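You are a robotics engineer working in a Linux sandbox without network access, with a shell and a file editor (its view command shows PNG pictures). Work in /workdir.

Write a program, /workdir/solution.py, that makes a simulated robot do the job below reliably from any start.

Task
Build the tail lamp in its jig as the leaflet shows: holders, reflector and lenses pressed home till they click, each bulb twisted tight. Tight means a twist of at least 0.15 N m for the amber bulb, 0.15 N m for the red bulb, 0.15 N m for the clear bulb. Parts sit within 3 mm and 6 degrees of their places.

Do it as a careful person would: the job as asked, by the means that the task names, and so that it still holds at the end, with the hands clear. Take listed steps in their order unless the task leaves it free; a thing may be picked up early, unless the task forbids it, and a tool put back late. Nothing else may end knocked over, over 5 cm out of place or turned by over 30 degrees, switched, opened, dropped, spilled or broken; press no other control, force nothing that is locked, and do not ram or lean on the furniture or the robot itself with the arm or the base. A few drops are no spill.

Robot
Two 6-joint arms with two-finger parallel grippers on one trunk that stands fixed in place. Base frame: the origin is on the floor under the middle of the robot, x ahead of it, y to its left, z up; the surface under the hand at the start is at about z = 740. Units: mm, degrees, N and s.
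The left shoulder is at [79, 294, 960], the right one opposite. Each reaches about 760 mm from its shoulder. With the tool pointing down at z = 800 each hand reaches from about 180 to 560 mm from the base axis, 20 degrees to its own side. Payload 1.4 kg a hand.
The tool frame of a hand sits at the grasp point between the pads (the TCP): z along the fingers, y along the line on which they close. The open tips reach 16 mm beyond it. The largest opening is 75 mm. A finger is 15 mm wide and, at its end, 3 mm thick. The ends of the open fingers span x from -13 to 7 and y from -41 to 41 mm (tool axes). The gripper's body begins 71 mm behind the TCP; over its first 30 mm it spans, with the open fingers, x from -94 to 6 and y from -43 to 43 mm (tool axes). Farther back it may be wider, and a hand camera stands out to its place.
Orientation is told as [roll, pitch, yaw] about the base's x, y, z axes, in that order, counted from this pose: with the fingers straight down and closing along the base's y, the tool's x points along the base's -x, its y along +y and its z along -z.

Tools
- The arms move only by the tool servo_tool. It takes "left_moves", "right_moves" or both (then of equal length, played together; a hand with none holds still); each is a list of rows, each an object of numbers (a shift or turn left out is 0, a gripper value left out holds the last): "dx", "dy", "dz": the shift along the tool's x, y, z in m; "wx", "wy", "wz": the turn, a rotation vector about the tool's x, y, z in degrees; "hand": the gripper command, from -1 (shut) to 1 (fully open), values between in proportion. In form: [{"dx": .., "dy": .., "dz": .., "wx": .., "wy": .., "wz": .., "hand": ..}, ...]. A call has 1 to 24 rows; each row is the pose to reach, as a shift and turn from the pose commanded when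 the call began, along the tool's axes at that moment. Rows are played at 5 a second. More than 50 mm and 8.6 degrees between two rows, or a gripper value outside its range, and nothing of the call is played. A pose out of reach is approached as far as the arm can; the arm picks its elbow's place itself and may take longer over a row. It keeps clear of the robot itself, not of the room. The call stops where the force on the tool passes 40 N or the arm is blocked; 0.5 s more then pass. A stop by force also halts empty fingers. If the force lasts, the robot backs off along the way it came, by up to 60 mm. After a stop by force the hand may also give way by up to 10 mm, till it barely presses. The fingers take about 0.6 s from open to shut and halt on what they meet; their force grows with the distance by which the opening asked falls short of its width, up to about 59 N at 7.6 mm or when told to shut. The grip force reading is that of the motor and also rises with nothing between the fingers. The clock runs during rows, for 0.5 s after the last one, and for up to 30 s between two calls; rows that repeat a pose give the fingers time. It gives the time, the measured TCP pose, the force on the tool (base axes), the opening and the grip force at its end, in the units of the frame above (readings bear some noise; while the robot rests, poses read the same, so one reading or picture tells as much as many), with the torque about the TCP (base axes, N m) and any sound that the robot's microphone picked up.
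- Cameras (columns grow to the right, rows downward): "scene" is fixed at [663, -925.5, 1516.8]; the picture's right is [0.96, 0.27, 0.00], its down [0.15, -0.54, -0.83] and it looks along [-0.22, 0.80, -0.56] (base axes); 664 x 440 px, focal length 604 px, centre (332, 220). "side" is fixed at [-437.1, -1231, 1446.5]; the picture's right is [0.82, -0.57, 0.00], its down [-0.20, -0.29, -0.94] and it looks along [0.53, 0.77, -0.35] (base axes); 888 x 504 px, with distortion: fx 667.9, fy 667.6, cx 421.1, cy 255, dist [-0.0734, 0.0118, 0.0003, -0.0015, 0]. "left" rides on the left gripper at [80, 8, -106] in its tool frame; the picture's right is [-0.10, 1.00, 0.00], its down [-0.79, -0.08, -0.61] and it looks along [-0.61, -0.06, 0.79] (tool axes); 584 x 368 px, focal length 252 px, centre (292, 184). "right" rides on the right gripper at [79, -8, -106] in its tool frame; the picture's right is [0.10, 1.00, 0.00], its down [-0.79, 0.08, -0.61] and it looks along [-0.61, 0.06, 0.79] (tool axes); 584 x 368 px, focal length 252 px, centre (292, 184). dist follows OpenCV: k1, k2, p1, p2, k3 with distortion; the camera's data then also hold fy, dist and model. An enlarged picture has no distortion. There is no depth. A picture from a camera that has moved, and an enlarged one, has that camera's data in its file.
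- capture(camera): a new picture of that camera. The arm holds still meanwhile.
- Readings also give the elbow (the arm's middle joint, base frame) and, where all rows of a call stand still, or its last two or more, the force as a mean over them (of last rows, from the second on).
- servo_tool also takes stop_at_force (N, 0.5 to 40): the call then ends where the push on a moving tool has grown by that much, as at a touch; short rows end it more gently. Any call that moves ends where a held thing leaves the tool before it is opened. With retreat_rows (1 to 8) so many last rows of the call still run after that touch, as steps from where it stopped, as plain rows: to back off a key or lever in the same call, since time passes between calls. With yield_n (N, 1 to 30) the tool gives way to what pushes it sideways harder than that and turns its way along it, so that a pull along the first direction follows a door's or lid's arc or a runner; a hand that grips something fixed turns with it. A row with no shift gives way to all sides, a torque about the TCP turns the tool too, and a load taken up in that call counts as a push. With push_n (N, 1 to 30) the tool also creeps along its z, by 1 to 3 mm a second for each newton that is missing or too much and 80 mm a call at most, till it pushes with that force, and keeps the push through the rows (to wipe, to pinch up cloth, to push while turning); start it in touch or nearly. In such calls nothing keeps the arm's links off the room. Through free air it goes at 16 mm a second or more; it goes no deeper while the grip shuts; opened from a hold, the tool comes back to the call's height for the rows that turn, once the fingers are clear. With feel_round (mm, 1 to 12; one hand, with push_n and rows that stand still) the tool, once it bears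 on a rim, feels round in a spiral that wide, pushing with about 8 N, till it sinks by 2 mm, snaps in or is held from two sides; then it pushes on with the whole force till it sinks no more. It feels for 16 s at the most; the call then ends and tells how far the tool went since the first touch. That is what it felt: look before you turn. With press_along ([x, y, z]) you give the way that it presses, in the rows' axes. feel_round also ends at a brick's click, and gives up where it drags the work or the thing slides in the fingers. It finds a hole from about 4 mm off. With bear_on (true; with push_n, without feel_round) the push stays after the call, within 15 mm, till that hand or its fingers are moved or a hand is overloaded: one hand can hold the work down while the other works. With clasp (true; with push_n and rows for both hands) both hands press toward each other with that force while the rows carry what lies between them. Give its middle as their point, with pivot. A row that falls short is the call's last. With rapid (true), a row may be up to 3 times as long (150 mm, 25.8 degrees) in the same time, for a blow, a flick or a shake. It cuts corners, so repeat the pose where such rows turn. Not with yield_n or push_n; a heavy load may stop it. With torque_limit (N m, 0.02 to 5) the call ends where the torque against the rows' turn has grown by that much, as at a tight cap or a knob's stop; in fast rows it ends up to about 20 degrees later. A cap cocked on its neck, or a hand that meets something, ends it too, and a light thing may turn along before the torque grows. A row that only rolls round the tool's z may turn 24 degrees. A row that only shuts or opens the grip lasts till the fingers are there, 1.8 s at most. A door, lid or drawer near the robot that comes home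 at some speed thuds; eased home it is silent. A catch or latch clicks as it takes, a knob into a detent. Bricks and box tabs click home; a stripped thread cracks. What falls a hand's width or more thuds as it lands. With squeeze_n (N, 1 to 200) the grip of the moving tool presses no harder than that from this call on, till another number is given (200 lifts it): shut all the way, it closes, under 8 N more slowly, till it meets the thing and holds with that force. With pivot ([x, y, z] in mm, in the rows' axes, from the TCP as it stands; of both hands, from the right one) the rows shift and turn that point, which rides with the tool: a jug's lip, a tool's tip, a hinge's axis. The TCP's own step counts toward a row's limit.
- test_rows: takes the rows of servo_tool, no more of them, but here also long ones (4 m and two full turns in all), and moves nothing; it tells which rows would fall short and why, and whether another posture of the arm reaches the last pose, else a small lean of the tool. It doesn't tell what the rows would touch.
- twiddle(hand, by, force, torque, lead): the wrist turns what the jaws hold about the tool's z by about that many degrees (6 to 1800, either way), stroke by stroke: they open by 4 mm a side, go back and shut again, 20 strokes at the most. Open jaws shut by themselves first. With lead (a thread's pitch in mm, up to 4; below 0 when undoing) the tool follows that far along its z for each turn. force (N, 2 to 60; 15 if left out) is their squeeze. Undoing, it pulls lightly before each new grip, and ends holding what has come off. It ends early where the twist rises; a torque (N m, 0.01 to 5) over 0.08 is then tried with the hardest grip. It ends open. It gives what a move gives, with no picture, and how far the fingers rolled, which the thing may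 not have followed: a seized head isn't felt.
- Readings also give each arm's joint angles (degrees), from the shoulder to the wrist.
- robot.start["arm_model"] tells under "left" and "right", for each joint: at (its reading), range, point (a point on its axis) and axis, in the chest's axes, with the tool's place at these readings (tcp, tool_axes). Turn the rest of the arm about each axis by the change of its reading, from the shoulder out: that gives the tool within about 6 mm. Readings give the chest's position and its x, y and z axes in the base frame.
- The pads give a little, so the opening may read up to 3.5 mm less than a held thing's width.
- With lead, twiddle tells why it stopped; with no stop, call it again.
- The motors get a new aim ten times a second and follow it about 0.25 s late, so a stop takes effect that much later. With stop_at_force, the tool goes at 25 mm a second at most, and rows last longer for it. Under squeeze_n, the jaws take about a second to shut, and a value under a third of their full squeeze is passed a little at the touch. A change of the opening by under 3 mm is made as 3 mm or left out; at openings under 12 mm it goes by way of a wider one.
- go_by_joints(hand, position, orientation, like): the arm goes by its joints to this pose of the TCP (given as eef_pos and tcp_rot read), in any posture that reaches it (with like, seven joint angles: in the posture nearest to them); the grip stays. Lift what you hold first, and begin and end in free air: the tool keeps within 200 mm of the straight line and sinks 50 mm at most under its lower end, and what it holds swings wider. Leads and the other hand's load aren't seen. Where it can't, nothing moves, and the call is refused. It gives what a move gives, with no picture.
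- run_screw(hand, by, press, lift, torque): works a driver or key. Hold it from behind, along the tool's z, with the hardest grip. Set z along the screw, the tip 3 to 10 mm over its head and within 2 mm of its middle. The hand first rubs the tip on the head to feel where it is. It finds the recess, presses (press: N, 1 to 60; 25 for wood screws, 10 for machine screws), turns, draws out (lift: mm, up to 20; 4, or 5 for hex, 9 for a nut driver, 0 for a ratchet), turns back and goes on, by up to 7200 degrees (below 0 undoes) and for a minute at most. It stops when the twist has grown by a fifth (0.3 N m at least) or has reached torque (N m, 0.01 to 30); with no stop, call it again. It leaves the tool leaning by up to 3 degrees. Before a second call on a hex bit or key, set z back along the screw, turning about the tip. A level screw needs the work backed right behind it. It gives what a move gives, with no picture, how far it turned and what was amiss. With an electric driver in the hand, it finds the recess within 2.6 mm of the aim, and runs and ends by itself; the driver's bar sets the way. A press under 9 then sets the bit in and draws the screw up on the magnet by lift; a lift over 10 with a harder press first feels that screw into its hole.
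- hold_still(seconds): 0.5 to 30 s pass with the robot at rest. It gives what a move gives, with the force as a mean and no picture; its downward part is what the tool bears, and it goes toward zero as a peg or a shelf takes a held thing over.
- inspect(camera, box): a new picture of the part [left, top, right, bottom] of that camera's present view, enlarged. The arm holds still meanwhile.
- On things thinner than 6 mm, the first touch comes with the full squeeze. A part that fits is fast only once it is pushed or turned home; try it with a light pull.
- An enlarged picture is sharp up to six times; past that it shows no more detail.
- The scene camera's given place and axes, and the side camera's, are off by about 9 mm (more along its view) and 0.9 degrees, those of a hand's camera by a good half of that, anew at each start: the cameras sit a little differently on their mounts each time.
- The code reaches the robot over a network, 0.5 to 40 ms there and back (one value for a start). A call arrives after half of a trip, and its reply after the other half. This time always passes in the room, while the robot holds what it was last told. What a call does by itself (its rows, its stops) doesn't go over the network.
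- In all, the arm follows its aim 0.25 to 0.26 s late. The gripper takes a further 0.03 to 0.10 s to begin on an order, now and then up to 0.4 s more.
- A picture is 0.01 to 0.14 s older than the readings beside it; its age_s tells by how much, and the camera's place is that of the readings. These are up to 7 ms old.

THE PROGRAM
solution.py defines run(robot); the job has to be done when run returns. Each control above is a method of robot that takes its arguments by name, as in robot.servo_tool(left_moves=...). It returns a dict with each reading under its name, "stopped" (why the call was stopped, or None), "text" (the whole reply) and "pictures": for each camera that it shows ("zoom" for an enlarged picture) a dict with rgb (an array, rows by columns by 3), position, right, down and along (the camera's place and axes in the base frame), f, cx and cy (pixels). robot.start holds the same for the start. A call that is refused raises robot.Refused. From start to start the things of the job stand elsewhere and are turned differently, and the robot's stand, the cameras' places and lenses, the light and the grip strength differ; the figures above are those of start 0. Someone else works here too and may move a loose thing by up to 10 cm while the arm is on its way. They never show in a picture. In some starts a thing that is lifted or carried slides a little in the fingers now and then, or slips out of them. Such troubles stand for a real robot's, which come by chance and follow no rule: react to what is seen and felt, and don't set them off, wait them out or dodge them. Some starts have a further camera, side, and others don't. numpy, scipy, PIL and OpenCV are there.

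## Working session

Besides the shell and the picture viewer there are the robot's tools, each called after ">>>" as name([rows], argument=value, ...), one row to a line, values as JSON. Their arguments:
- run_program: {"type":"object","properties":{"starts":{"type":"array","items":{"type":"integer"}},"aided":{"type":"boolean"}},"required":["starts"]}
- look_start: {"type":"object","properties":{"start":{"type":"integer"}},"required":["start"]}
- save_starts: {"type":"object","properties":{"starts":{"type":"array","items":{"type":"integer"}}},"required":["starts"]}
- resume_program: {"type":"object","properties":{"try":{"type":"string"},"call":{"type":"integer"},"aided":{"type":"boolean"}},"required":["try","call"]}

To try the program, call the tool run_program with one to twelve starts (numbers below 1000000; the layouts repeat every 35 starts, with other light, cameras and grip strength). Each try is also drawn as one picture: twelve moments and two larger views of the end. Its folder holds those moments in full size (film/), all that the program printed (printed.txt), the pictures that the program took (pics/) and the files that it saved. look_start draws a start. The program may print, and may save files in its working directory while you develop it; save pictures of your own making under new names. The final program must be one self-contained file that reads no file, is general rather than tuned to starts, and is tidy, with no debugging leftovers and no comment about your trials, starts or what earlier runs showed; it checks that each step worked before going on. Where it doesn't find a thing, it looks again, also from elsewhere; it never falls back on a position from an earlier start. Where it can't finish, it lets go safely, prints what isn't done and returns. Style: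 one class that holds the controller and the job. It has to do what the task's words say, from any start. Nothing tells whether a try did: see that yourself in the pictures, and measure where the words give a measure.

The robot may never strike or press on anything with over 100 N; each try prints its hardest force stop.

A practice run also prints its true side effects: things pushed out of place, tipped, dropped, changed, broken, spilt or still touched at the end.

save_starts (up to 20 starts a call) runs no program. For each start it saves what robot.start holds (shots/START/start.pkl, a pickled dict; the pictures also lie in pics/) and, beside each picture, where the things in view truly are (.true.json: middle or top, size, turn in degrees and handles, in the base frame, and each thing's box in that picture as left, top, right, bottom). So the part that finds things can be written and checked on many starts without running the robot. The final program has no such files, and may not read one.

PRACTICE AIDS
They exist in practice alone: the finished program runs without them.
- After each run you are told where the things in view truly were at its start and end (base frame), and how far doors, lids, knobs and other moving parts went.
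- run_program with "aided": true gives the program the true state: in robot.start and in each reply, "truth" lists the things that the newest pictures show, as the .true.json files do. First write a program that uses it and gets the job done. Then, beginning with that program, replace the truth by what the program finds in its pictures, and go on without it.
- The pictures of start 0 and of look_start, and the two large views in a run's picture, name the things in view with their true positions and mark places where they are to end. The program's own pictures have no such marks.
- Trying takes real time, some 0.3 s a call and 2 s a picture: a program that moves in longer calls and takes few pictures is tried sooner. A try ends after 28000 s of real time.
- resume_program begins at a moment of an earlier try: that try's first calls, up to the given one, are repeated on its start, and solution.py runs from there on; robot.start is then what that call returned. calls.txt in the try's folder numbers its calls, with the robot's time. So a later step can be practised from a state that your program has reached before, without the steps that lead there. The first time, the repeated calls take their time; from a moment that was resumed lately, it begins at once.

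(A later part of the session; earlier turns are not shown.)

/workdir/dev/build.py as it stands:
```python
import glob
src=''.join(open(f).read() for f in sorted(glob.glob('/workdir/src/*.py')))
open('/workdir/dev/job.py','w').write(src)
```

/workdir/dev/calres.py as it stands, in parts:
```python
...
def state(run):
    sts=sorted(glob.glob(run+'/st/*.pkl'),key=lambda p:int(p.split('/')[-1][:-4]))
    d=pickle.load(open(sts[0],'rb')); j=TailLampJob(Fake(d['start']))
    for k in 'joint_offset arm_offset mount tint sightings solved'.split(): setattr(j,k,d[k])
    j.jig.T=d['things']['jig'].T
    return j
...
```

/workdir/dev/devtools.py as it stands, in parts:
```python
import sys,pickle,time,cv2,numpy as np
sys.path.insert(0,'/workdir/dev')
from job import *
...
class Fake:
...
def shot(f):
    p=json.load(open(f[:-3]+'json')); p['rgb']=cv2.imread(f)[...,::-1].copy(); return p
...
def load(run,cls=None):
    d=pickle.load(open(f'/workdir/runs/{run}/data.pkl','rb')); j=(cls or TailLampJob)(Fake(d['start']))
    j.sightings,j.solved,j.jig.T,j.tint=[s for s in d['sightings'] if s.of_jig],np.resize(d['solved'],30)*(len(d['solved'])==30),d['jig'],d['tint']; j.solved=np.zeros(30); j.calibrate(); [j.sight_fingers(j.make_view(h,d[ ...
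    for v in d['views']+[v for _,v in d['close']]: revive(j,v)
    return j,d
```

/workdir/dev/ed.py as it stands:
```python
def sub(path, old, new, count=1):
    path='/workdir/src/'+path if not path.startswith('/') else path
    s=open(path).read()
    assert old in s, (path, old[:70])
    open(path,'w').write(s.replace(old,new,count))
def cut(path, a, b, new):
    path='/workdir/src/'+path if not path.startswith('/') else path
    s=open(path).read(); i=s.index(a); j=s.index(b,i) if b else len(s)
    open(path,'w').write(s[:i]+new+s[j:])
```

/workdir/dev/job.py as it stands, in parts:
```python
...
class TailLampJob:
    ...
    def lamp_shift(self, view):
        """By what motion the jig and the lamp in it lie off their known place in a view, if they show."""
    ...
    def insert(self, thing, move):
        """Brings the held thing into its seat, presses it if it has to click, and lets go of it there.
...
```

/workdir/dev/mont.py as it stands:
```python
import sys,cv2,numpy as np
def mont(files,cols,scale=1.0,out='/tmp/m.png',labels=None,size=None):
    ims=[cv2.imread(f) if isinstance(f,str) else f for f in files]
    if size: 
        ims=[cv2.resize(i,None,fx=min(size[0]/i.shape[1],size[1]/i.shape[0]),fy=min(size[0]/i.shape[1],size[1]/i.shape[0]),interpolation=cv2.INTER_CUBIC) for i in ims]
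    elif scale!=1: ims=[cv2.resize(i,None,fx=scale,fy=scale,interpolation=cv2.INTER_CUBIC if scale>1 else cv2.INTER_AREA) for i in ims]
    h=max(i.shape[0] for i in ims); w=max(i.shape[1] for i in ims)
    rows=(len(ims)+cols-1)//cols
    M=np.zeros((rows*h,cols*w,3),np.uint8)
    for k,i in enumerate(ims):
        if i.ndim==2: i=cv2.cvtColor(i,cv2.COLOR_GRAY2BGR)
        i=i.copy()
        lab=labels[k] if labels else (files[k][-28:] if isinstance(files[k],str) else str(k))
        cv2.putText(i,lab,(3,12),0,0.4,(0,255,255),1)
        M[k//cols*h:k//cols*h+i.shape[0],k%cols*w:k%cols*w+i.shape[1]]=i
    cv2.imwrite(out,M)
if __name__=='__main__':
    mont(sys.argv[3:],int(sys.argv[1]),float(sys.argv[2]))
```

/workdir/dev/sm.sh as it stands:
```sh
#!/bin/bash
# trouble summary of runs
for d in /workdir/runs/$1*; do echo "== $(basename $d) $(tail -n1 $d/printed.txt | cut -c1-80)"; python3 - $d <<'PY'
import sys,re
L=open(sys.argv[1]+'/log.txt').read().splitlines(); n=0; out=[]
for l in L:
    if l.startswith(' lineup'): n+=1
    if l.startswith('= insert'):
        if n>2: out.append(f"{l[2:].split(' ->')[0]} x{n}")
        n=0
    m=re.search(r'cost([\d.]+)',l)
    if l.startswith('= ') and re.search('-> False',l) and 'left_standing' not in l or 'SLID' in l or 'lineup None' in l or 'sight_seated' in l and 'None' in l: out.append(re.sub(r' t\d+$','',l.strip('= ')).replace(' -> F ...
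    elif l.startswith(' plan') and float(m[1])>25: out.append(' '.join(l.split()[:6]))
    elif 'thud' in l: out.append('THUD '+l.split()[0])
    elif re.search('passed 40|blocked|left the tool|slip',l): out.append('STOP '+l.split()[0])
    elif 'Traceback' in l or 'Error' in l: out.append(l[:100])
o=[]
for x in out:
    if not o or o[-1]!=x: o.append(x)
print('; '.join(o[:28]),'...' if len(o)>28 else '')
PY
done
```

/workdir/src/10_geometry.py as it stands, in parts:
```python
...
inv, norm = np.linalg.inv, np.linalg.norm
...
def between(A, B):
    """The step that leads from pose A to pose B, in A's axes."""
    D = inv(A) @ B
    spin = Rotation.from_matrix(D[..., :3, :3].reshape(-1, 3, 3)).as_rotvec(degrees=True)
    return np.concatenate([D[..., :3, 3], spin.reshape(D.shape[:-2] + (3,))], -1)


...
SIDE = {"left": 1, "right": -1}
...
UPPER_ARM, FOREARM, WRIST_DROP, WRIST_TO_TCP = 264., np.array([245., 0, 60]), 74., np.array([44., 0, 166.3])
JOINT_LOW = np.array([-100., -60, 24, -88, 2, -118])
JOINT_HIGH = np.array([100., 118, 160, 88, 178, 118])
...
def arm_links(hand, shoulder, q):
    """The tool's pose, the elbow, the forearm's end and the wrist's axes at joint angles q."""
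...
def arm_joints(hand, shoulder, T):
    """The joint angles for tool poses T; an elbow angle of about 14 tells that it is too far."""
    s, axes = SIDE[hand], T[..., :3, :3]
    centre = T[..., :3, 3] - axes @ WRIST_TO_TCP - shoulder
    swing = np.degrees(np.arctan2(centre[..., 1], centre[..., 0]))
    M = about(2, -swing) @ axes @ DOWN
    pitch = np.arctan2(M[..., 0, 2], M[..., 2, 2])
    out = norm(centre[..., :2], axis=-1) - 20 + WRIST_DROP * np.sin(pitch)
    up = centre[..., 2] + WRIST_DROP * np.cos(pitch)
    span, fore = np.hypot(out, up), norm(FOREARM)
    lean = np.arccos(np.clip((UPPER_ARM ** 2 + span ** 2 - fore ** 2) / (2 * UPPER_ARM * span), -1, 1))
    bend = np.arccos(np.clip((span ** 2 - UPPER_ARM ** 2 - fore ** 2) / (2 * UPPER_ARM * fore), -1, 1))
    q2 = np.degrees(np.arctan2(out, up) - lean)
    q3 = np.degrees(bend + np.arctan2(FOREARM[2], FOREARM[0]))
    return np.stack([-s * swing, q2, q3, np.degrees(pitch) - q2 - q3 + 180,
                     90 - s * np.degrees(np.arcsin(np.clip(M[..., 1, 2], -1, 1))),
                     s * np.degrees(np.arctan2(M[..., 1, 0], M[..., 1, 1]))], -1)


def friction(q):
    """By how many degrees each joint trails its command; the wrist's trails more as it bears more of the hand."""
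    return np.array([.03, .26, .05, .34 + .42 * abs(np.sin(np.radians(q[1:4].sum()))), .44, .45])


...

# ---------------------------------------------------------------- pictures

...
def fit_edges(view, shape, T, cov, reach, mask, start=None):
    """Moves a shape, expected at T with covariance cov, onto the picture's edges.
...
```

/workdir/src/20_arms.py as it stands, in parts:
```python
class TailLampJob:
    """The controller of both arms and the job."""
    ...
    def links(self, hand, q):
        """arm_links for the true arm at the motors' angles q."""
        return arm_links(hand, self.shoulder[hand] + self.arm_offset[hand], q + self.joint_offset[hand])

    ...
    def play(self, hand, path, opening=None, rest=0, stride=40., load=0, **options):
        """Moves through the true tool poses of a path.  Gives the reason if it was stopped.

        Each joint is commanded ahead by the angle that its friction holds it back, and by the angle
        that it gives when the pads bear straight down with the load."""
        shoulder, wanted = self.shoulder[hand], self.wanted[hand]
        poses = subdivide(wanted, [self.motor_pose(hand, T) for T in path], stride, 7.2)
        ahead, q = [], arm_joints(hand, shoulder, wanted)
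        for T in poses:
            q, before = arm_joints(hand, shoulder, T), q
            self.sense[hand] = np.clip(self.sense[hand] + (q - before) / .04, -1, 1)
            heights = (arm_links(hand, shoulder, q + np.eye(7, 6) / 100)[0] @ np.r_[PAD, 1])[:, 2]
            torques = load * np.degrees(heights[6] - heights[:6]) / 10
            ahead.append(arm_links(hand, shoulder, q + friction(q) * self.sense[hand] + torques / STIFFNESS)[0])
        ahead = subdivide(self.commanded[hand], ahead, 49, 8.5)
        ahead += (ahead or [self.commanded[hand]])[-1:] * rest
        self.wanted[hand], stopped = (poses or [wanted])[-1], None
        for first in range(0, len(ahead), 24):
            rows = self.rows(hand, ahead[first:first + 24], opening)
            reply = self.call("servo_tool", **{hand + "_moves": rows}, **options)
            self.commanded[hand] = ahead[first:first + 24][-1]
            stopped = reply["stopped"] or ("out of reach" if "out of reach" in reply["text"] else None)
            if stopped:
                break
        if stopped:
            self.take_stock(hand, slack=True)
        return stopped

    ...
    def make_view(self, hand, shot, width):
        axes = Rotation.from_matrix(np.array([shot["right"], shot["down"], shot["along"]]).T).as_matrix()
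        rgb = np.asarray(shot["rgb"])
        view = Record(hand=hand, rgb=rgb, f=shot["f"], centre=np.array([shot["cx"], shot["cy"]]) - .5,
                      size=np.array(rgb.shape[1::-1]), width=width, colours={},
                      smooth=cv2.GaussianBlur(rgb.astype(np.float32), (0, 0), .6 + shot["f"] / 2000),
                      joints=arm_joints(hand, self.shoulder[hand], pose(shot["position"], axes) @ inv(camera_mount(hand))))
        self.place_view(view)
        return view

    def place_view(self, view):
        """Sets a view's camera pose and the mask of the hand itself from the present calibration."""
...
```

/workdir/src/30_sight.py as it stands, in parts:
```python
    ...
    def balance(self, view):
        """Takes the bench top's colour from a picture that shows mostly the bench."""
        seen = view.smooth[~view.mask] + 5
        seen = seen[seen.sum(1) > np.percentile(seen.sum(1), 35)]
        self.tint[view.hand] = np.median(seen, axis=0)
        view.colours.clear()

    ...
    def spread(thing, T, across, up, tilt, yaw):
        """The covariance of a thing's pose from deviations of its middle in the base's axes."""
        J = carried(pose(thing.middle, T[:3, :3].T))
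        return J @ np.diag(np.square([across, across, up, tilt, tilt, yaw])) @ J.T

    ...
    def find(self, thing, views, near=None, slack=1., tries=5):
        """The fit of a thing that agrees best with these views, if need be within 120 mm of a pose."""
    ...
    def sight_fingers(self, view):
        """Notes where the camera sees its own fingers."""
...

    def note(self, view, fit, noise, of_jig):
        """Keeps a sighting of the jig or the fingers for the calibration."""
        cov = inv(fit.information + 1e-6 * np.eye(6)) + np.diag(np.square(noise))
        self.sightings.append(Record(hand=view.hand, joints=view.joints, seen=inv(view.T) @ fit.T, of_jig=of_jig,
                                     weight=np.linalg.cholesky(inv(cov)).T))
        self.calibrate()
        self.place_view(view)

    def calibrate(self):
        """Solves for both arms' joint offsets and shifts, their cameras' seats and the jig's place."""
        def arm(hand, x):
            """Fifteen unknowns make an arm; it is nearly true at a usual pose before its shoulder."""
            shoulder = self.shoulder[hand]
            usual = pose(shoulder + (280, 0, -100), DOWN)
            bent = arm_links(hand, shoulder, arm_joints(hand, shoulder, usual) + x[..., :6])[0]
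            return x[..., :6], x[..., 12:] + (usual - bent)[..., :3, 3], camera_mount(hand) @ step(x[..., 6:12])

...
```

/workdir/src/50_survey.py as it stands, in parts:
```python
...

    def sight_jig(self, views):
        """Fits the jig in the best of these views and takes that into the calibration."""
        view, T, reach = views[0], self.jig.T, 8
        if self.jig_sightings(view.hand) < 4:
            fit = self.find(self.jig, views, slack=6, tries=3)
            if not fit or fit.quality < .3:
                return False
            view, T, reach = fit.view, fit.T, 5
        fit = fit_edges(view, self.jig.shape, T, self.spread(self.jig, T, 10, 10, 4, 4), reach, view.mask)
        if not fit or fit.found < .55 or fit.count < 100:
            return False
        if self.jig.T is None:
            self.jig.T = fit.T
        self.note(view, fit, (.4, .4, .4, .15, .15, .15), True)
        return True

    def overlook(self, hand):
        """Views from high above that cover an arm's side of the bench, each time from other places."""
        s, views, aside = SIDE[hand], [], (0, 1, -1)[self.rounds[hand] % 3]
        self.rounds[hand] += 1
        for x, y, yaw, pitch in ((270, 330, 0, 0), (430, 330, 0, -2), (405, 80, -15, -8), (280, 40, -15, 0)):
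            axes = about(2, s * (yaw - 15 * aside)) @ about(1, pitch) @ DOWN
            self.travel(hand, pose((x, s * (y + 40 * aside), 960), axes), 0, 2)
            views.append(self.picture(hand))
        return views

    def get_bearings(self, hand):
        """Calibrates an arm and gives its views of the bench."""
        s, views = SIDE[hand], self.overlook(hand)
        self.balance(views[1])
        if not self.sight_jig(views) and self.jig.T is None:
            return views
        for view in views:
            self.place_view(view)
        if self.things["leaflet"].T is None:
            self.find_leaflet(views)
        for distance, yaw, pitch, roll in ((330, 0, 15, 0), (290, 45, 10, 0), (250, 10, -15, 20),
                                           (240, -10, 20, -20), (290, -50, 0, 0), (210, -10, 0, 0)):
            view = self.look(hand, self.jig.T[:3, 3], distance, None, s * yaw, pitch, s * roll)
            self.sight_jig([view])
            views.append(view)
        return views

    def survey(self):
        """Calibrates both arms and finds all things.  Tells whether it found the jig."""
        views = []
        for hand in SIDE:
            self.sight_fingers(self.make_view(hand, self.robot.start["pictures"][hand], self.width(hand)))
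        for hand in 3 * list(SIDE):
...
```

```bash
cd /workdir; rm -rf src_bak4; cp -r src src_bak4; cd dev; python3 - <<'EOF'
from ed import *
sub('10_geometry.py','''def friction(q):''','''def paced(hand, shoulder, start, poses):
    """The tool poses with more between them where the elbow is nearly straight, as it follows only slowly there."""
    out, ahead = [start], list(poses)[::-1]
    while ahead:
        q = arm_joints(hand, shoulder, np.array([out[-1], ahead[-1]]))
        if np.ptp(1 / np.sin(np.radians(np.clip(q[:, 2] - STRAIGHT, 8, 90)))) > .3:
            ahead.append(arm_links(hand, shoulder, q.mean(0))[0])
        else:
            out.append(ahead.pop())
    return out[1:]


def friction(q):''')
sub('10_geometry.py','''JOINT_LOW = ''','''STRAIGHT = np.degrees(np.arctan2(FOREARM[2], FOREARM[0]))
JOINT_LOW = ''')
sub('10_geometry.py','''q3 = np.degrees(bend + np.arctan2(FOREARM[2], FOREARM[0]))''','''q3 = np.degrees(bend) + STRAIGHT''')
sub('10_geometry.py','''an elbow angle of about 14 tells that it is too far.''','''a straight elbow tells that it is too far.''')
sub('20_arms.py','''        for T in poses:
            q, before''','''        for T in paced(hand, shoulder, wanted, poses):
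            q, before''')
cut('30_sight.py','    def note(','    def calibrate','''    def note(self, view, fit, noise, of_jig):
        """Keeps a view's sighting of the jig or the fingers for the calibration, in place of an earlier one."""
        cov = inv(fit.information + 1e-6 * np.eye(6)) + np.diag(np.square(noise))
        self.sightings = [s for s in self.sightings if s.joints is not view.joints]
        self.sightings.append(Record(hand=view.hand, joints=view.joints, seen=inv(view.T) @ fit.T, of_jig=of_jig,
                                     weight=np.linalg.cholesky(inv(cov)).T))
        view.found = fit.found
        self.calibrate()
        self.place_view(view)

''')
sub('20_arms.py','width=width, colours={},','width=width, colours={}, found=0,')
cut('50_survey.py','    def sight_jig(','    def overlook','''    def note_jig(self, view, T, reach):
        """Fits the jig near a pose and takes that into the calibration, unless the view has given a better fit."""
        fit = fit_edges(view, self.jig.shape, T, self.spread(self.jig, T, 10, 10, 4, 4), reach, view.mask)
        if fit and fit.found > max(view.found, .55) and fit.count > 100:
            if self.jig.T is None:
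                self.jig.T = fit.T
            self.note(view, fit, (.4, .4, .4, .15, .15, .15), True)

    def sight_jig(self, views):
        """Looks for the jig in the best of these views."""
        fit = self.find(self.jig, views, slack=6, tries=3)
        if fit and fit.quality > .3:
            self.note_jig(fit.view, fit.T, 5)

''')
sub('50_survey.py','''        if not self.sight_jig(views) and self.jig.T is None:
''','''        self.sight_jig(views)
        if self.jig.T is None:
''')
sub('50_survey.py','''            views.append(view)
        return views
''','''            views.append(view)
        for view in 2 * views[::-1]:
            self.place_view(view)
            off = self.lamp_shift(view)
            if off is not None:
                self.note_jig(view, off @ self.jig.T, 3)
        return views
''')
EOF
python3 build.py; cat > /workdir/dev/recal.py <<'EOF'
import sys; sys.path.insert(0,'/workdir/dev')
from devtools import *
for run in sorted(sum((glob.glob('/workdir/runs/'+a+'*') for a in sys.argv[1:]),[])):
    sts=sorted(glob.glob(run+'/st/*.pkl'),key=lambda p:int(p.split('/')[-1][:-4]))
    if not sts: continue
    d=pickle.load(open(sts[0],'rb')); j=TailLampJob(Fake(d['start']))
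    for h in SIDE: j.sight_fingers(j.make_view(h,d['start']['pictures'][h],75.))
    for h in SIDE:
        fs=[f for f in sorted(glob.glob(run+f'/pics/*_{h}.png'))[1:11]]
        views=[j.make_view(h,shot(f),0.) for f in fs]
        j.balance(views[1]); t=time.time(); j.sight_jig(views[:4])
        for v in views[4:]: j.place_view(v); j.sight_jig([v])
        def rep(tag):
            S=[s for s in j.sightings if s.hand==h and s.of_jig]
            R=np.array([between(j.jig.T,j.links(h,s.joints)[0]@j.mount[h]@s.seen) for s in S])
            print(run[14:],h[0],tag,j.joint_offset[h],'mm',norm(R[:,:3],axis=1),'deg',norm(R[:,3:],axis=1),'f',np.array([v.found for v in views])*10,f'{time.time()-t:.0f}s')
        rep('a')
        for v in 2*views[::-1]:
            j.place_view(v); off=j.lamp_shift(v)
            if off is not None: j.note_jig(v,off@j.jig.T,3)
        rep('b')
EOF
cd /workdir; OMP_NUM_THREADS=1 python3 dev/recal.py 031 2>&1 | cut -c1-260
```

```text
031_start10 l a [ 0.   0.   3.2 -1.8  0.4 -0.8] mm [0.7 1.4 0.4 1.  1.4 1.4 1.3] deg [0.5 0.3 0.9 0.2 0.2 1.  0.3] f [0.  0.  8.8 0.  9.2 9.4 9.4 9.5 9.  9.3] 6s
031_start10 l b [ 0.   0.2  2.1 -0.5  0.3 -0.2] mm [0.9 1.5 0.6 2.2 0.8 0.8 3.2 0.6 1.2 1.4] deg [0.9 0.5 1.1 0.7 0.5 0.4 0.4 0.5 1.3 0.8] f [8.8 8.7 8.8 8.8 9.2 9.4 9.4 9.5 9.  9.3] 7s
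031_start10 r a [ 0.1 -0.1 -1.1 -1.8  1.2  0.2] mm [1.  1.8 1.  1.9 1.  0.7] deg [0.3 0.2 0.4 0.4 0.4 0.4] f [ 9.   0.   0.   0.   9.2  0.   9.1 10.   9.4  9. ] 5s
031_start10 r b [ 0.2 -0.1 -0.7 -2.1  1.5  0.5] mm [1.6 0.6 1.  0.6 1.  2.2 0.3 1.5 0.9 0.7] deg [0.4 0.4 0.5 0.3 0.5 0.2 0.4 0.3 0.3 0.4] f [ 9.   9.9  9.1  8.9  9.2  9.2  9.1 10.   9.5  9. ] 6s
031_start2 l a [ 0.  -0.6  0.4 -1.4  1.1  0.6] mm [0.5 2.6 0.6 0.5 1.5 0.5 1. ] deg [0.6 0.4 0.5 0.4 0.2 0.3 0. ] f [0.  0.  0.  9.  9.1 9.7 9.3 9.3 8.9 9.1] 5s
031_start2 l b [-0.   0.1  1.3 -2.4  0.7  1.2] mm [2.7 0.8 0.6 1.2 1.5 1.9 1.3 1.1 1.6 0.9] deg [0.6 0.9 0.7 1.  0.8 0.4 0.4 0.9 0.9 0.4] f [8.2 8.7 8.3 9.  9.1 9.7 9.3 9.3 8.9 9.1] 6s
031_start2 r a [ 0.3  0.9 -0.2  2.6  0.8 -1.4] mm [1.  1.3 1.4 1.7 0.5] deg [0.6 0.4 0.5 1.  0.5] f [9.1 0.  0.  0.  9.1 0.  9.2 0.  9.2 9.2] 6s
031_start2 r b [ 0.3  0.8  0.9  1.5  0.6 -1.5] mm [0.4 1.7 1.7 1.2 1.4 1.  0.8 1.4 0.7 1.6] deg [0.4 0.4 1.  0.7 0.5 0.6 0.6 0.5 1.1 0.3] f [9.1 8.9 8.9 9.1 9.1 9.  9.2 9.4 9.2 9.2] 7s
031_start3 l a [-0.   1.  -1.6  4.1 -1.   2.8] mm [4.4 1.6 1.8 0.4 0.9 1.7] deg [0.4 0.6 0.6 0.2 0.6 0.3] f [8.5 0.  0.  0.  9.3 9.6 9.5 0.  8.9 9.6] 7s
031_start3 l b [ 0.   0.6  1.6  1.7 -1.2  3.1] mm [ 0.3  1.5  2.7  1.7  2.2  1.8 16.4  2.2  0.6  2.4] deg [0.2 0.9 0.5 0.5 0.3 0.3 1.6 0.9 0.9 0.9] f [8.5 8.7 8.6 9.  9.3 9.7 9.5 9.  8.9 9.6] 8s
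031_start3 r a [-0.7  2.  -2.1  4.8 -0.5 -6.7] mm [7.2 2.3 0.8 2.9 1.3 1.3 2.7] deg [0.9 0.7 1.3 0.7 0.7 0.8 0.5] f [0.  9.3 0.  0.  9.3 9.6 9.5 9.3 9.4 9.5] 6s
031_start3 r b [-0.7  1.8  0.2  2.9 -0.8 -6.9] mm [4.7 2.3 2.5 2.1 3.1 4.8 0.8 2.4 2.  4.1] deg [0.6 0.6 0.5 0.8 0.3 0.6 1.6 1.  0.8 0.7] f [8.8 9.3 8.9 9.2 9.3 9.6 9.5 9.3 9.4 9.6] 8s
031_start7 l a [ 0.   0.7 -0.9 -0.4  0.   0.9] mm [1.1 0.8 1.4 1.  0.6 1.4] deg [0.4 0.3 0.2 0.6 0.6 0.2] f [0.  9.  0.  0.  9.2 0.  9.7 9.2 9.  9.6] 6s
031_start7 l b [ 0.   0.3  0.6 -1.5  0.   0.8] mm [1.1 1.6 1.1 0.8 1.4 0.7 2.4 0.8 1.  0.6] deg [0.1 0.2 0.4 0.7 0.1 0.6 0.6 0.3 0.2 0.3] f [8.4 9.  8.7 9.4 9.2 9.7 9.7 9.2 9.  9.6] 8s
031_start7 r a [-0.6  0.8  0.4  0.5 -1.4 -3.9] mm [0.8 1.9 0.9 0.7 5.  1.7] deg [0.2 0.6 0.4 0.5 2.4 0.5] f [0.  9.4 0.  0.  9.4 0.  9.5 9.3 7.9 9.7] 9s
031_start7 r b [-0.4  0.5  0.7  0.5 -0.9 -3.2] mm [2.4 0.7 1.4 0.9 1.7 1.9 0.9 0.6 1.9 0.8] deg [0.6 0.6 1.  0.9 0.8 0.5 0.3 0.9 0.4 0.6] f [8.8 9.4 8.9 9.4 9.4 9.5 9.5 9.3 9.4 9.7] 11s
031_start8 l a [ 0.   1.9 -1.6 -4.9 -0.3  4.4] mm [ 3.4  2.3 12.  15.   0.9  1.2] deg [0.6 0.5 2.1 3.7 0.6 0.2] f [0.  0.  8.2 0.  9.1 0.  6.7 6.8 8.8 9.3] 6s
031_start8 l b [ 0.   0.9 -0.2 -4.9 -0.7  4.8] mm [ 2.2  2.5  3.7  1.2 11.8  1.   1.   1.1  1.1  3. ] deg [0.8 0.6 1.  0.5 0.9 0.5 0.5 1.1 0.5 0.6] f [8.1 8.9 8.2 8.8 9.1 9.2 9.3 7.2 8.8 9.3] 8s
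031_start8 r a [ 0.5 -0.1  1.7  1.6  1.5  1.6] mm [2.  1.9 1.3 1.1 0.8] deg [0.8 0.6 0.6 1.  0.6] f [0.  9.2 0.  0.  9.1 0.  0.  9.1 9.3 9.6] 7s
031_start8 r b [0.4 0.2 1.3 1.8 1.2 1.5] mm [0.9 1.7 2.5 1.5 0.6 0.6 0.9 1.3 0.5 1.3] deg [0.4 0.5 1.3 0.6 0.6 0.8 0.4 0.5 1.1 0.6] f [9.  9.2 9.1 9.3 9.1 9.2 9.2 9.2 9.3 9.6] 8s
031_start9 l a [ 0.  -0.3  1.1  0.3  0.9  1.9] mm [0.5 1.1 0.7 0.3 0. ] deg [0.4 0.2 0.2 0.3 0.1] f [0.  0.  0.  9.1 9.1 9.2 9.6 0.  0.  9.1] 5s
031_start9 l b [-0.   0.2  1.   0.4  0.2  1.5] mm [0.8 0.9 0.7 1.3 2.  1.2 1.1 0.4 1.6 0.1] deg [0.7 0.5 0.4 1.1 0.6 0.3 0.7 0.6 0.3 0.3] f [8.1 8.7 8.6 9.1 9.1 9.2 9.6 9.1 9.1 9.1] 7s
031_start9 r a [-0.1  0.8  1.1  2.2 -1.   0.4] mm [1.8 0.9 0.9 1.6 1.6] deg [0.7 0.4 0.4 0.9 0.3] f [0.  0.  8.6 0.  9.2 0.  9.3 0.  9.3 9.5] 6s
031_start9 r b [-0.1  0.8  0.7  2.7 -1.1  0.5] mm [0.9 1.  1.7 0.9 0.8 0.7 1.1 1.3 2.  1.8] deg [0.7 0.5 0.5 0.7 0.4 1.5 0.6 0.7 1.2 0.3] f [8.9 9.  8.6 8.7 9.2 9.4 9.3 9.5 9.3 9.5] 7s
```

>>> run_program(starts=[8], aided=true)

```text
start 8: the program ran to its end; ended at 66 s after 48 calls; force stops 0; side effects: none; picture: runs/036_start8/film.png
truly, at the start (base frame, mm): tail lamp housing middle [308.0, -39.0, 752.0], turned -86.0 degrees; green bulb holder middle [428.0, -106.0, 755.0], turned -32.0 degrees; blue bulb holder middle [545.0, -14.0, 763.0], turned 93.0 degrees; yellow bulb holder middle [440.0, -464.0, 755.0], turned 12.0 degrees; amber bulb middle [583.0, -216.0, 751.0], turned 113.0 degrees; red bulb middle [430.0, -286.0, 761.0], turned -10.0 degrees; clear bulb middle [455.0, -234.0, 751.0], turned -81.0 degrees; red reflector middle [313.0, -244.0, 747.0], turned 22.0 degrees; amber lens middle [459.0, 341.0, 768.0], turned -79.0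 degrees; red lens middle [387.0, 138.0, 768.0], turned 150.0 degrees; clear lens middle [616.0, 319.0, 768.0], turned -140.0 degrees; orange lead middle [327.0, -605.0, 743.0]; white lead middle [415.0, -605.0, 743.0]; bulb board middle [449.0, -325.0, 751.0], turned -90.0 degrees; orange plug middle [306.0, -703.0, 747.0], turned -180.0 degrees; orange plug middle [348.0, -703.0, 747.0], turned 180.0 degrees
truly, at the end (base frame, mm): tail lamp housing middle [308.0, -39.0, 752.0], turned -86.0 degrees; green bulb holder middle [428.0, -106.0, 755.0], turned -32.0 degrees; blue bulb holder middle [545.0, -14.0, 763.0], turned 93.0 degrees; yellow bulb holder middle [440.0, -464.0, 755.0], turned 12.0 degrees; amber bulb middle [583.0, -216.0, 751.0], turned 113.0 degrees; red bulb middle [430.0, -286.0, 761.0], turned -10.0 degrees; clear bulb middle [455.0, -234.0, 751.0], turned -81.0 degrees; red reflector middle [313.0, -244.0, 747.0], turned 22.0 degrees; amber lens middle [459.0, 341.0, 768.0], turned -79.0 degrees; red lens middle [387.0, 138.0, 768.0], turned 150.0 degrees; clear lens middle [616.0, 319.0, 768.0], turned -140.0 degrees; bulb board middle [449.0, -325.0, 751.0], turned -90.0 degrees; tail lamp leaflet middle [722.0, 40.0, 873.0], turned -82.0 degrees
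left stretch [37. 61.  0. 28. 79. 89. -7.] [(-2, -16), (0, 0), (0, 0)]
left bend [37. 36.  0. 77. 57. 89. -7.] [(0, 2), (0, 0), (0, 0)]
left q3+ [37. 36.  0. 76. 57. 89. -7.] [(0, -2), (0, 0), (0, 0)]
left q2+ [37. 36.  0. 76. 57. 89. -7.] [(0, 0), (0, 0), (0, 0)]
right stretch [37. 59.  0. 31. 77. 89. -7.] [(0, 0), (0, 0), (0, 0)]
right bend [37. 36.  0. 76. 57. 89. -6.] [(0, 0), (0, 0), (0, 0)]
right q3+ [37. 36.  0. 76. 58. 89. -7.] [(0, -1), (0, 0), (0, 0)]
right q2+ [37. 36.  0. 76. 57. 89. -6.] [(0, 0), (0, 0), (0, 0)]
```

```bash
cd /workdir; for r in 033_start8 034_start8 035_start8; do echo $r; cat runs/$r/printed.txt; done; cat runs/036_start8/log.txt | head -20
```

```text
033_start8
0 None 0.047 [396.9  73.4 974.7] [ 0.5 -0.5 -0.7] 308.7 72.1 None ['pictures', 'stopped', 'taken']
1 None 0.03 [396.9  73.3 974.6] [ 0.5 -0.5 -0.7] 308.8 81.3 None ['pictures', 'stopped', 'taken']
2 None 0.037 [396.9  73.3 974.7] [ 0.5 -0.5 -0.7] 309.6 88.6 None ['pictures', 'stopped', 'taken']
3 None 0.043 [396.9  73.3 974.6] [ 0.5 -0.5 -0.7] 310.2 95.8 None ['pictures', 'stopped', 'taken']
4 None 0.016 [397.   73.2 974.7] [ 0.5 -0.5 -0.7] 311.0 104.6 None ['pictures', 'stopped', 'taken']
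5 None 0.023 [396.9  73.2 974.6] [ 0.5 -0.5 -0.7] 311.9 111.2 None ['pictures', 'stopped', 'taken']
6 None 0.019 [396.8  73.4 974.3] [ 0.5 -0.5 -0.7] 312.4 118.1 None ['pictures', 'stopped', 'taken']
7 None 0.026 [396.7  73.4 974.1] [ 0.5 -0.5 -0.7] 312.4 120.0 None ['pictures', 'stopped', 'taken']
8 None 0.032 [396.7  73.4 974.1] [ 0.5 -0.5 -0.7] 312.3 120.0 None ['pictures', 'stopped', 'taken']
034_start8
bend [37. 38.  0. 76. 57. 89. -7.] [(4, 41), (2, 27), (1, 14), (0, 1), (0, 0)]
stretch [37. 63.  0. 30. 78. 89. -7.] [(-4, -47), (-2, -33), (-2, -18), (-1, -4), (0, 0)]
bend [37. 38.  0. 76. 57. 89. -7.] [(3, 36), (2, 23), (1, 10), (0, 0), (0, 0)]
q4- [37. 38.  0. 75. 33. 89. -6.] [(-8, 7), (5, -4), (-2, 0), (3, -3), (0, 0)]
q4+ [37. 38.  0. 75. 57. 89. -7.] [(0, 0), (0, 0), (0, 0), (0, 0), (0, 0)]
q1 [ 2. 38.  0. 76. 58. 89. -6.] [(5, -6), (0, -3), (10, 1), (7, 1), (0, 0)]
q1 back [37. 38.  0. 75. 57. 89. -7.] [(0, 0), (0, 0), (0, 0), (0, 0), (0, 0)]
q6 [37. 38.  0. 74. 58. 89. 53.] [(0, 0), (0, 0), (0, 0), (0, 0), (0, 0)]
q6 back [37. 38.  0. 75. 58. 89. -6.] [(0, 0), (0, 0), (0, 0), (0, 0), (0, 0)]
solution.py:14: RuntimeWarning: Mean of empty slice.
  ys,xs=np.nonzero(m); out.append(np.array([xs.mean(),ys.mean()])); time.sleep(.25)
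numpy/_core/_methods.py:144: RuntimeWarning: invalid value encountered in scalar divide
  ret = ret.dtype.type(ret / rcount)
solution.py:15: RuntimeWarning: invalid value encountered in cast
  print(name,np.round(j.reading['left_joint angles']),[tuple((o-out[-1]).round().astype(int).tolist()) for o in out])
far [ 2. 23.  0. 91. 57. 89. 43.] [(-9223372036854775808, -9223372036854775808), (-9223372036854775808, -9223372036854775808), (-9223372036854775808, -9223372036854775808), (-9223372036854775808, -9223372036854775808), (-9223372036854775808, -9223372036854775808)]
stretch [37. 64.  0. 28. 79. 89. -6.] [(-2, -43), (-1, -28), (-1, -14), (0, -1), (0, 0)]
035_start8
left stretch [37. 60.  0. 30. 79. 89. -7.] [(-5, -46), (-2, -25), (0, -3)]
left bend [37. 36.  0. 76. 57. 89. -7.] [(1, 45), (1, 20), (0, 0)]
left q3+ [37. 36.  0. 76. 57. 89. -7.] [(0, -1), (0, 0), (0, 0)]
left q2+ [37. 36.  0. 76. 57. 89. -7.] [(0, 0), (0, 0), (0, 0)]
right stretch [37. 59.  0. 31. 77. 89. -7.] [(0, 0), (0, 0), (0, 0)]
right bend [37. 36.  0. 76. 57. 89. -7.] [(0, 0), (0, 0), (0, 0)]
right q3+ [37. 36.  0. 76. 57. 89. -7.] [(0, 0), (0, 0), (0, 0)]
right q2+ [37. 36.  0. 76. 57. 89. -7.] [(0, 0), (0, 0), (0, 0)]
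  #1 t2 r4  at[ 261.9 -330.3  995.8] F[1.  0.7 0.7] M0.01 w74.9 g0 
  #2 t4 l9  at[402.4  44.9 892.5] F[-2.4  1.5 -1.1] M0.03 w74.9 g0 
  #3 t9 l14  at[462.8  -1.5 912.3] F[ 0.  -1.   0.8] M0.03 w74.9 g0 
  #4 t14 l14  at[401.5  45.1 891.3] F[ 0.8 -0.7 -0.6] M-0.01 w74.9 g0 
  #5 t18 l11  at[ 425.2   27.4 1070.1] F[ 0.6  0.5 -1. ] M-0.01 w74.9 g0 
  #6 t23 l11  at[403.2  43.2 896.5] F[ 0.  -0.7  1.2] M-0.01 w74.9 g0 
  #7 t27 l9  at[ 322.   104.9 1075.8] F[ 0.3  0.1 -0.4] M-0.02 w74.9 g0 
  #8 t30 l9  at[401.9  43.8 892.5] F[-2.2  1.7 -0.1] M0.0 w74.9 g0 
  #9 t35 l12  at[265.6 329.9 995.8] F[ 1.3 -0.6  0.5] M-0.01 w74.9 g0 
  #10 t38 r14  at[401.6 -43.8 892.2] F[-1.7 -1.6 -0.8] M0.03 w74.9 g0 
  #11 t43 r14  at[462.    0.7 911.5] F[-3.2 -1.6 -1.2] M-0.01 w74.9 g0 
  #12 t48 r14  at[402.2 -44.3 892.7] F[ 2.6  1.4 -0.2] M0.01 w74.9 g0 
  #13 t53 r11  at[ 424.7  -28.3 1073.5] F[0.8 0.1 0.9] M0.01 w74.9 g0 
  #14 t57 r11  at[402.6 -43.9 894.9] F[ 1.7  0.2 -0.2] M0.02 w74.9 g0 
  #15 t61 r9  at[ 323.1 -105.8 1075.6] F[ 0.1  0.6 -0.6] M-0.06 w74.9 g0 
  #16 t65 r9  at[402.  -44.  892.9] F[ 0.1 -0.1  1.1] M-0.05 w74.9 g0 
```

```bash
cd /workdir/dev; python3 - <<'EOF'
from ed import *
sub('20_arms.py','''        ahead, q = [], arm_joints(hand, shoulder, wanted)
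        for T in paced(hand, shoulder, wanted, poses):
''','''        ahead, q, slowed = [], arm_joints(hand, shoulder, wanted), paced(hand, shoulder, wanted, poses)
        rest += 4 * (len(slowed) > len(poses))
        for T in slowed:
''')
sub('10_geometry.py','8, 90)))) > .3:','8, 90)))) > .25:')
EOF
python3 build.py; cd ..; dev/sm.sh 029; dev/sm.sh 030; dev/sm.sh 031; ls runs/031_start8/pics/*.png | tail -45 | xargs -n1 basename | tr '\n' ' '; echo;  ls runs/031_start7/pics/*.png | tail -60 | xargs -n1 basename | tr '\n' ' '
```

```text
== 029_start0 The tail lamp is built.
plan green holder right lean-120 cost95.5; insert amber bulb x3 
== 029_start2 Not done: clear bulb, reflector, amber lens, red lens, clear lens
plan green holder right lean120 cost92.0; plan green holder left lean120 cost92.4; plan green holder right lean120 cost92.4; insert green holder x3; plan red bulb right lean60 cost42.0; insert clear bulb x3; sight_seated clear bulb! #487; tighten clear bulb! #487; install clear bulb! #487; plan clear bulb right lean-54 cost37.9; plan clear bulb left lean84 cost26.9; pick clear bulb! #521; plan clear bulb right lean-90 cost42.0; plan clear bulb right lean42 cost41.4; locate clear bulb! #544; install clear bulb! #544; plan clear bulb right lean42 cost41.8; plan clear bulb right lean-54 cost38.0; plan clear bulb left lean96 cost45.0; plan clear bulb right lean78 cost33.5; plan clear bulb right lean0 cost99.0; plan clear bulb left lean96 cost48.7; locate clear bulb! #638; install clear bulb! #638; sight_seated housing! #643; sight_seated housing! #646; sight_seated housing! #649; check_housing ! #649 ...
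== 029_start3 Not done: red lens, clear lens
plan blue holder right lean120 cost94.9; plan amber bulb right lean66 cost30.2; plan amber bulb right lean66 cost26.5; plan red bulb left lean6 cost99.1; plan red bulb right lean96 cost46.9; install red bulb! #481; insert reflector x4; plan red lens left lean-24 cost100.9; pick red lens! #786; plan red lens left lean-24 cost100.9; install red lens! #1021; plan red lens left lean-24 cost100.9; install red lens! #1364; plan red lens left lean-24 cost100.9; install red lens! #1716; plan red lens left lean-24 cost100.9; locate red lens! #2104; install red lens! #2104; sight_seated housing! #2107; plan red lens left lean-12 cost100.9; install red lens! #2468 
== 029_start4 The tail lamp is built.
plan amber bulb right lean96 cost43.2; pick housing! #105; pick blue holder! #174; pick blue holder! #180; pick blue holder! #186; pick blue holder! #192; pick blue holder! #198; pick blue holder! #204; pick blue holder! #210; pick blue holder! #216; pick blue holder! #222; pick blue holder! #228; install blue holder! #228; plan yellow holder right lean-120 cost50.4; plan yellow holder right lean-120 cost36.3; plan yellow holder left lean-60 cost32.4; plan yellow holder left lean54 cost33.7; plan red bulb right lean-78 cost43.1; plan red bulb right lean-84 cost43.1; insert reflector x3; plan clear lens left lean-36 cost41.0; plan clear lens left lean-48 cost47.5; plan clear lens left lean-36 cost42.3; plan clear lens left lean-36 cost41.5; insert clear lens x4 
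== 029_start5 The tail lamp is built.
plan amber bulb left lean78 cost40.7; insert yellow holder x4; plan clear bulb right lean-60 cost38.8 
== 029_start6 The tail lamp is built.
pick green holder! #130; insert reflector x3 
== 030_start3 out of reach
plan red bulb left lean6 cost99.1 
== 031_start10 The tail lamp is built.
plan red bulb right lean78 cost43.2; plan red bulb right lean84 cost36.6; plan amber bulb right lean-60 cost26.0; SLID amber bulb [ -1.1  -0.3  -0.3  -5.2  -0.1 -15.2] #330 
== 031_start2 The tail lamp is built.
pick yellow holder! #293; plan red bulb right lean48 cost43.2; SLID reflector [-7.6  1.7 -9.8  0.1 32.5 -0.2] #566; insert reflector x4; insert reflector! #567; install reflector! #567 
== 031_start3 The tail lamp is built.
insert green holder x4; plan amber bulb right lean60 cost27.3; plan amber bulb right lean66 cost30.6; insert amber bulb! #348; install amber bulb! #348; plan red bulb right lean96 cost58.2; plan red bulb right lean96 cost60.2; pick red bulb! #419; plan red bulb right lean96 cost26.2; plan red bulb right lean96 cost29.4; pick red bulb! #430; plan red bulb right lean96 cost28.3; plan red bulb right lean96 cost33.4; pick red bulb! #442; plan red bulb right lean96 cost30.3; plan red bulb right lean96 cost28.8; pick red bulb! #453; plan red bulb right lean96 cost31.5; plan red bulb right lean96 cost31.8; pick clear bulb! #536; SLID reflector [-1.   0.6 -3.6  0.6  1.4 -0. ] #615; insert reflector x3; pick red lens! #667; SLID red lens [  2.    1.5  -1.4   0.  -23.1   0.7] #687; insert red lens! #688; install red lens! #688; SLID red lens [ 4.1 -1.3  5.2 -1.2 27.8 -0.1] #693; insert red lens x4 ...
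== 031_start7 Not done: amber lens, red lens, clear lens
SLID reflector [-2.9 -0.4 -0.2  0.5  3.4 -0.5] #508; insert reflector x12; insert amber lens x4; insert amber lens! #616; install amber lens! #616; STOP #632; SLID amber lens [ 2.   3.6  4.4  3.5 -9.2 -1. ] #661; insert amber lens x4; insert amber lens! #674; install amber lens! #674; insert amber lens x4; insert amber lens! #720; install amber lens! #720; SLID amber lens [-6.5  0.3 -4.9  2.   6.7 -0.2] #763; insert amber lens x4; insert amber lens! #771; install amber lens! #771; insert amber lens x4; insert amber lens! #819; install amber lens! #819; insert amber lens x4; insert amber lens! #866; install amber lens! #866; SLID amber lens [-5.   0.8  3.8  0.4  7.8  0.1] #893; insert amber lens x4; insert amber lens! #928; install amber lens! #928 
== 031_start8 Not done: amber lens, red lens, clear lens
plan amber bulb right lean-96 cost27.5; sight_seated housing! #363; sight_seated housing! #366; plan red bulb right lean84 cost26.1; SLID red bulb [ -1.6  -1.6   0.3 -13.4  -5.8   2.8] #386; STOP #541; insert amber lens! #541; install amber lens! #541; sight_seated housing! #544; sight_seated housing! #547; SLID amber lens [ 6.5  0.1 -6.8 -0.3 -2.3  0.6] #570; SLID amber lens [ 2.1 -0.2  1.  -2.8 14.1  0.1] #592; insert amber lens x4; insert amber lens! #597; install amber lens! #597; sight_seated housing! #609; sight_seated housing! #612; insert amber lens x4; insert amber lens! #663; install amber lens! #663; SLID amber lens [ 3.3 -0.  -6.8  0.7  4.6  1. ] #670; sight_seated housing! #677; sight_seated housing! #680; SLID amber lens [-5.9  1.4  1.8  1.   8.9  0.2] #705; SLID amber lens [ 6.7  0.7 -3.6 -2.2  2.1 -0.6] #718; insert amber lens x4; insert amber lens! #723; install amber lens! #723 ...
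== 031_start9 The tail lamp is built.
insert amber bulb! #330; install amber bulb! #330; insert clear bulb! #469; install clear bulb! #469; SLID amber lens [ 13.4   1.3   1.2   0.8 -39.8   0.9] #578; insert amber lens! #579; install amber lens! #579 
781_zoom.png 783_zoom.png 791_zoom.png 794_zoom.png 797_zoom.png 800_zoom.png 804_zoom.png 813_zoom.png 818_zoom.png 824_zoom.png 826_zoom.png 833_zoom.png 835_zoom.png 840_zoom.png 842_zoom.png 847_zoom.png 854_zoom.png 857_zoom.png 860_zoom.png 863_zoom.png 866_zoom.png 873_zoom.png 876_zoom.png 882_zoom.png 888_zoom.png 890_zoom.png 895_zoom.png 906_zoom.png 914_zoom.png 917_zoom.png 920_zoom.png 923_zoom.png 926_zoom.png 935_zoom.png 940_zoom.png 946_zoom.png 953_zoom.png 955_zoom.png 969_zoom.png 971_zoom.png 976_zoom.png 978_zoom.png 986_zoom.png 988_zoom.png 996_zoom.png 
638_left.png 643_left.png 650_left.png 658_left.png 668_zoom.png 675_zoom.png 684_zoom.png 688_zoom.png 691_zoom.png 694_zoom.png 701_left.png 703_zoom.png 709_left.png 711_zoom.png 717_left.png 724_left.png 728_zoom.png 735_zoom.png 738_zoom.png 741_zoom.png 748_left.png 754_left.png 760_left.png 766_left.png 775_zoom.png 782_zoom.png 786_zoom.png 789_zoom.png 796_left.png 801_left.png 807_left.png 814_left.png 816_zoom.png 828_zoom.png 836_zoom.png 839_zoom.png 842_zoom.png 849_left.png 854_left.png 860_left.png 868_left.png 877_zoom.png 885_zoom.png 888_zoom.png 891_zoom.png 898_left.png 904_left.png 910_left.png 916_left.png 925_zoom.png 933_zoom.png 936_zoom.png 939_zoom.png 948_left.png 950_zoom.png 958_zoom.png 967_left.png 976_left.png 988_zoom.png 997_zoom.png 
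```

```bash
cd /workdir; grep -n "^=\|accept\|STOP\|left the tool\|thud\| plan" runs/031_start8/log.txt | sed -n '/#53[0-9]/,/#67[0-9]/p' | cut -c1-220 | head -50; ls runs/031_start8/pics/5[3-9]*.png | xargs -n1 basename | tr '\n' ' '
```

```text
628: accept amber lens True q0.99 at[457.2 346.8 762.5] tilt1 err[-1.8  5.8 -5.5] ttilt0 #532
629:= locate amber lens -> True #532 t564
630: plan amber lens left lean12 cost1.6 final=True skew0 to[497.3  36.6 811.4]
638:= pick amber lens -> True #539 t574
639:  #541 t577 l24  at[389.6 293.6 861.6] F[-0.3  0.6  0.1] M-0.03 w25.0 g0 stopped in row 8 (left hand): the held thing left the tool; the commanded pose is now the measured one
640:= insert amber lens -> False #541 t577
641:= install amber lens -> False #541 t577
644:= sight_seated housing -> None #544 t580
647:= sight_seated housing -> None #547 t583
651:= sight_seated housing -> [ 0.7  0.   0.8  0.1 -0.2 -0.3] #550 t587
652:= check_housing  -> True #550 t587
653:= left_standing amber lens -> False #550 t587
654: plan amber lens left lean12 cost2.7 final=True skew0 to[497.8  35.9 811.4]
656: accept amber lens True q0.68 at[445.1 347.7 766.7] tilt2 err[-5.9  2.7 -1.3] ttilt90 #553
657: plan amber lens left lean12 cost2.5 final=True skew0 to[497.8  35.9 811.4]
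659: accept amber lens True q0.68 at[447.  349.9 765.4] tilt3 err[-4.   4.9 -2.6] ttilt90 #556
660:= locate amber lens -> True #556 t593
661: plan amber lens left lean12 cost1.8 final=True skew0 to[497.8  35.9 811.4]
670:= pick amber lens -> True #564 t603
715:= insert amber lens -> False #597 t643
716:= install amber lens -> False #597 t643
717: plan amber lens left lean24 cost7.9 final=False skew0 to[353.4  -5.8 785.9]
727:= set_down amber lens -> None #606 t663
730:= sight_seated housing -> None #609 t668
733:= sight_seated housing -> None #612 t670
737:= sight_seated housing -> [ 0.6  0.3  0.6 -0.1 -0.2 -0.3] #615 t675
738:= check_housing  -> True #615 t675
739:= left_standing amber lens -> False #615 t675
740: plan amber lens left lean12 cost1.7 final=True skew0 to[498.   35.9 811.4]
742: accept amber lens True q0.79 at[351.4  -2.1 766.4] tilt1 err[-1.6  0.9 -1.6] ttilt90 #618
743:= locate amber lens -> True #618 t678
744: plan amber lens left lean12 cost1.9 final=True skew0 to[498.   35.9 811.4]
752:= pick amber lens -> True #625 t689
800:= insert amber lens -> False #663 t740
801:= install amber lens -> False #663 t740
802: plan amber lens left lean12 cost6.9 final=False skew0 to[354.8  -5.  786.1]
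816:= set_down amber lens -> None #674 t763
542_zoom.png 545_zoom.png 548_zoom.png 555_zoom.png 559_zoom.png 572_zoom.png 577_zoom.png 580_zoom.png 590_zoom.png 593_zoom.png 596_zoom.png 599_zoom.png 
```

```bash
cd /workdir; python3 dev/mont.py 3 1 runs/031_start8/pics/{542,545,548,555,559,572}_zoom.png; ls runs/031_start8/pics/ | grep -n "^5[2-4]" | tr '\n' ' '
```

```text
153:523_zoom.json 154:523_zoom.png 155:542_zoom.json 156:542_zoom.png 157:545_zoom.json 158:545_zoom.png 159:548_zoom.json 160:548_zoom.png 
```

View /tmp/m.png

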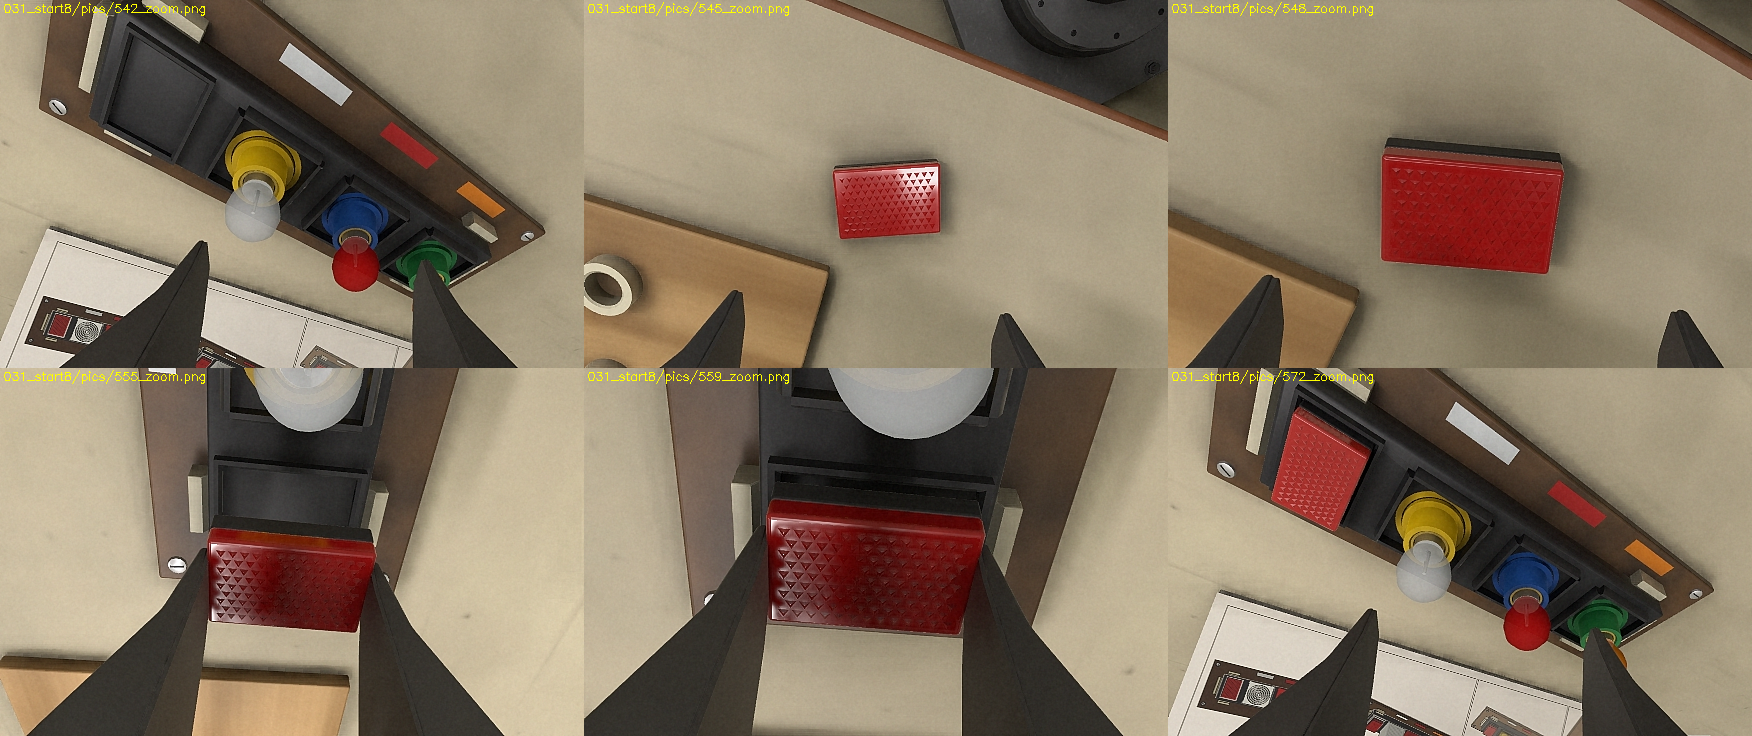

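```bash
cd /workdir; python3 dev/mont.py 4 0.8 $(ls runs/031_start8/pics/*.png | awk -F/ '{n=substr($4,1,3)+0; if(n>=577 && n<=680) print}' | head -20)
```

```text
(no output)
```

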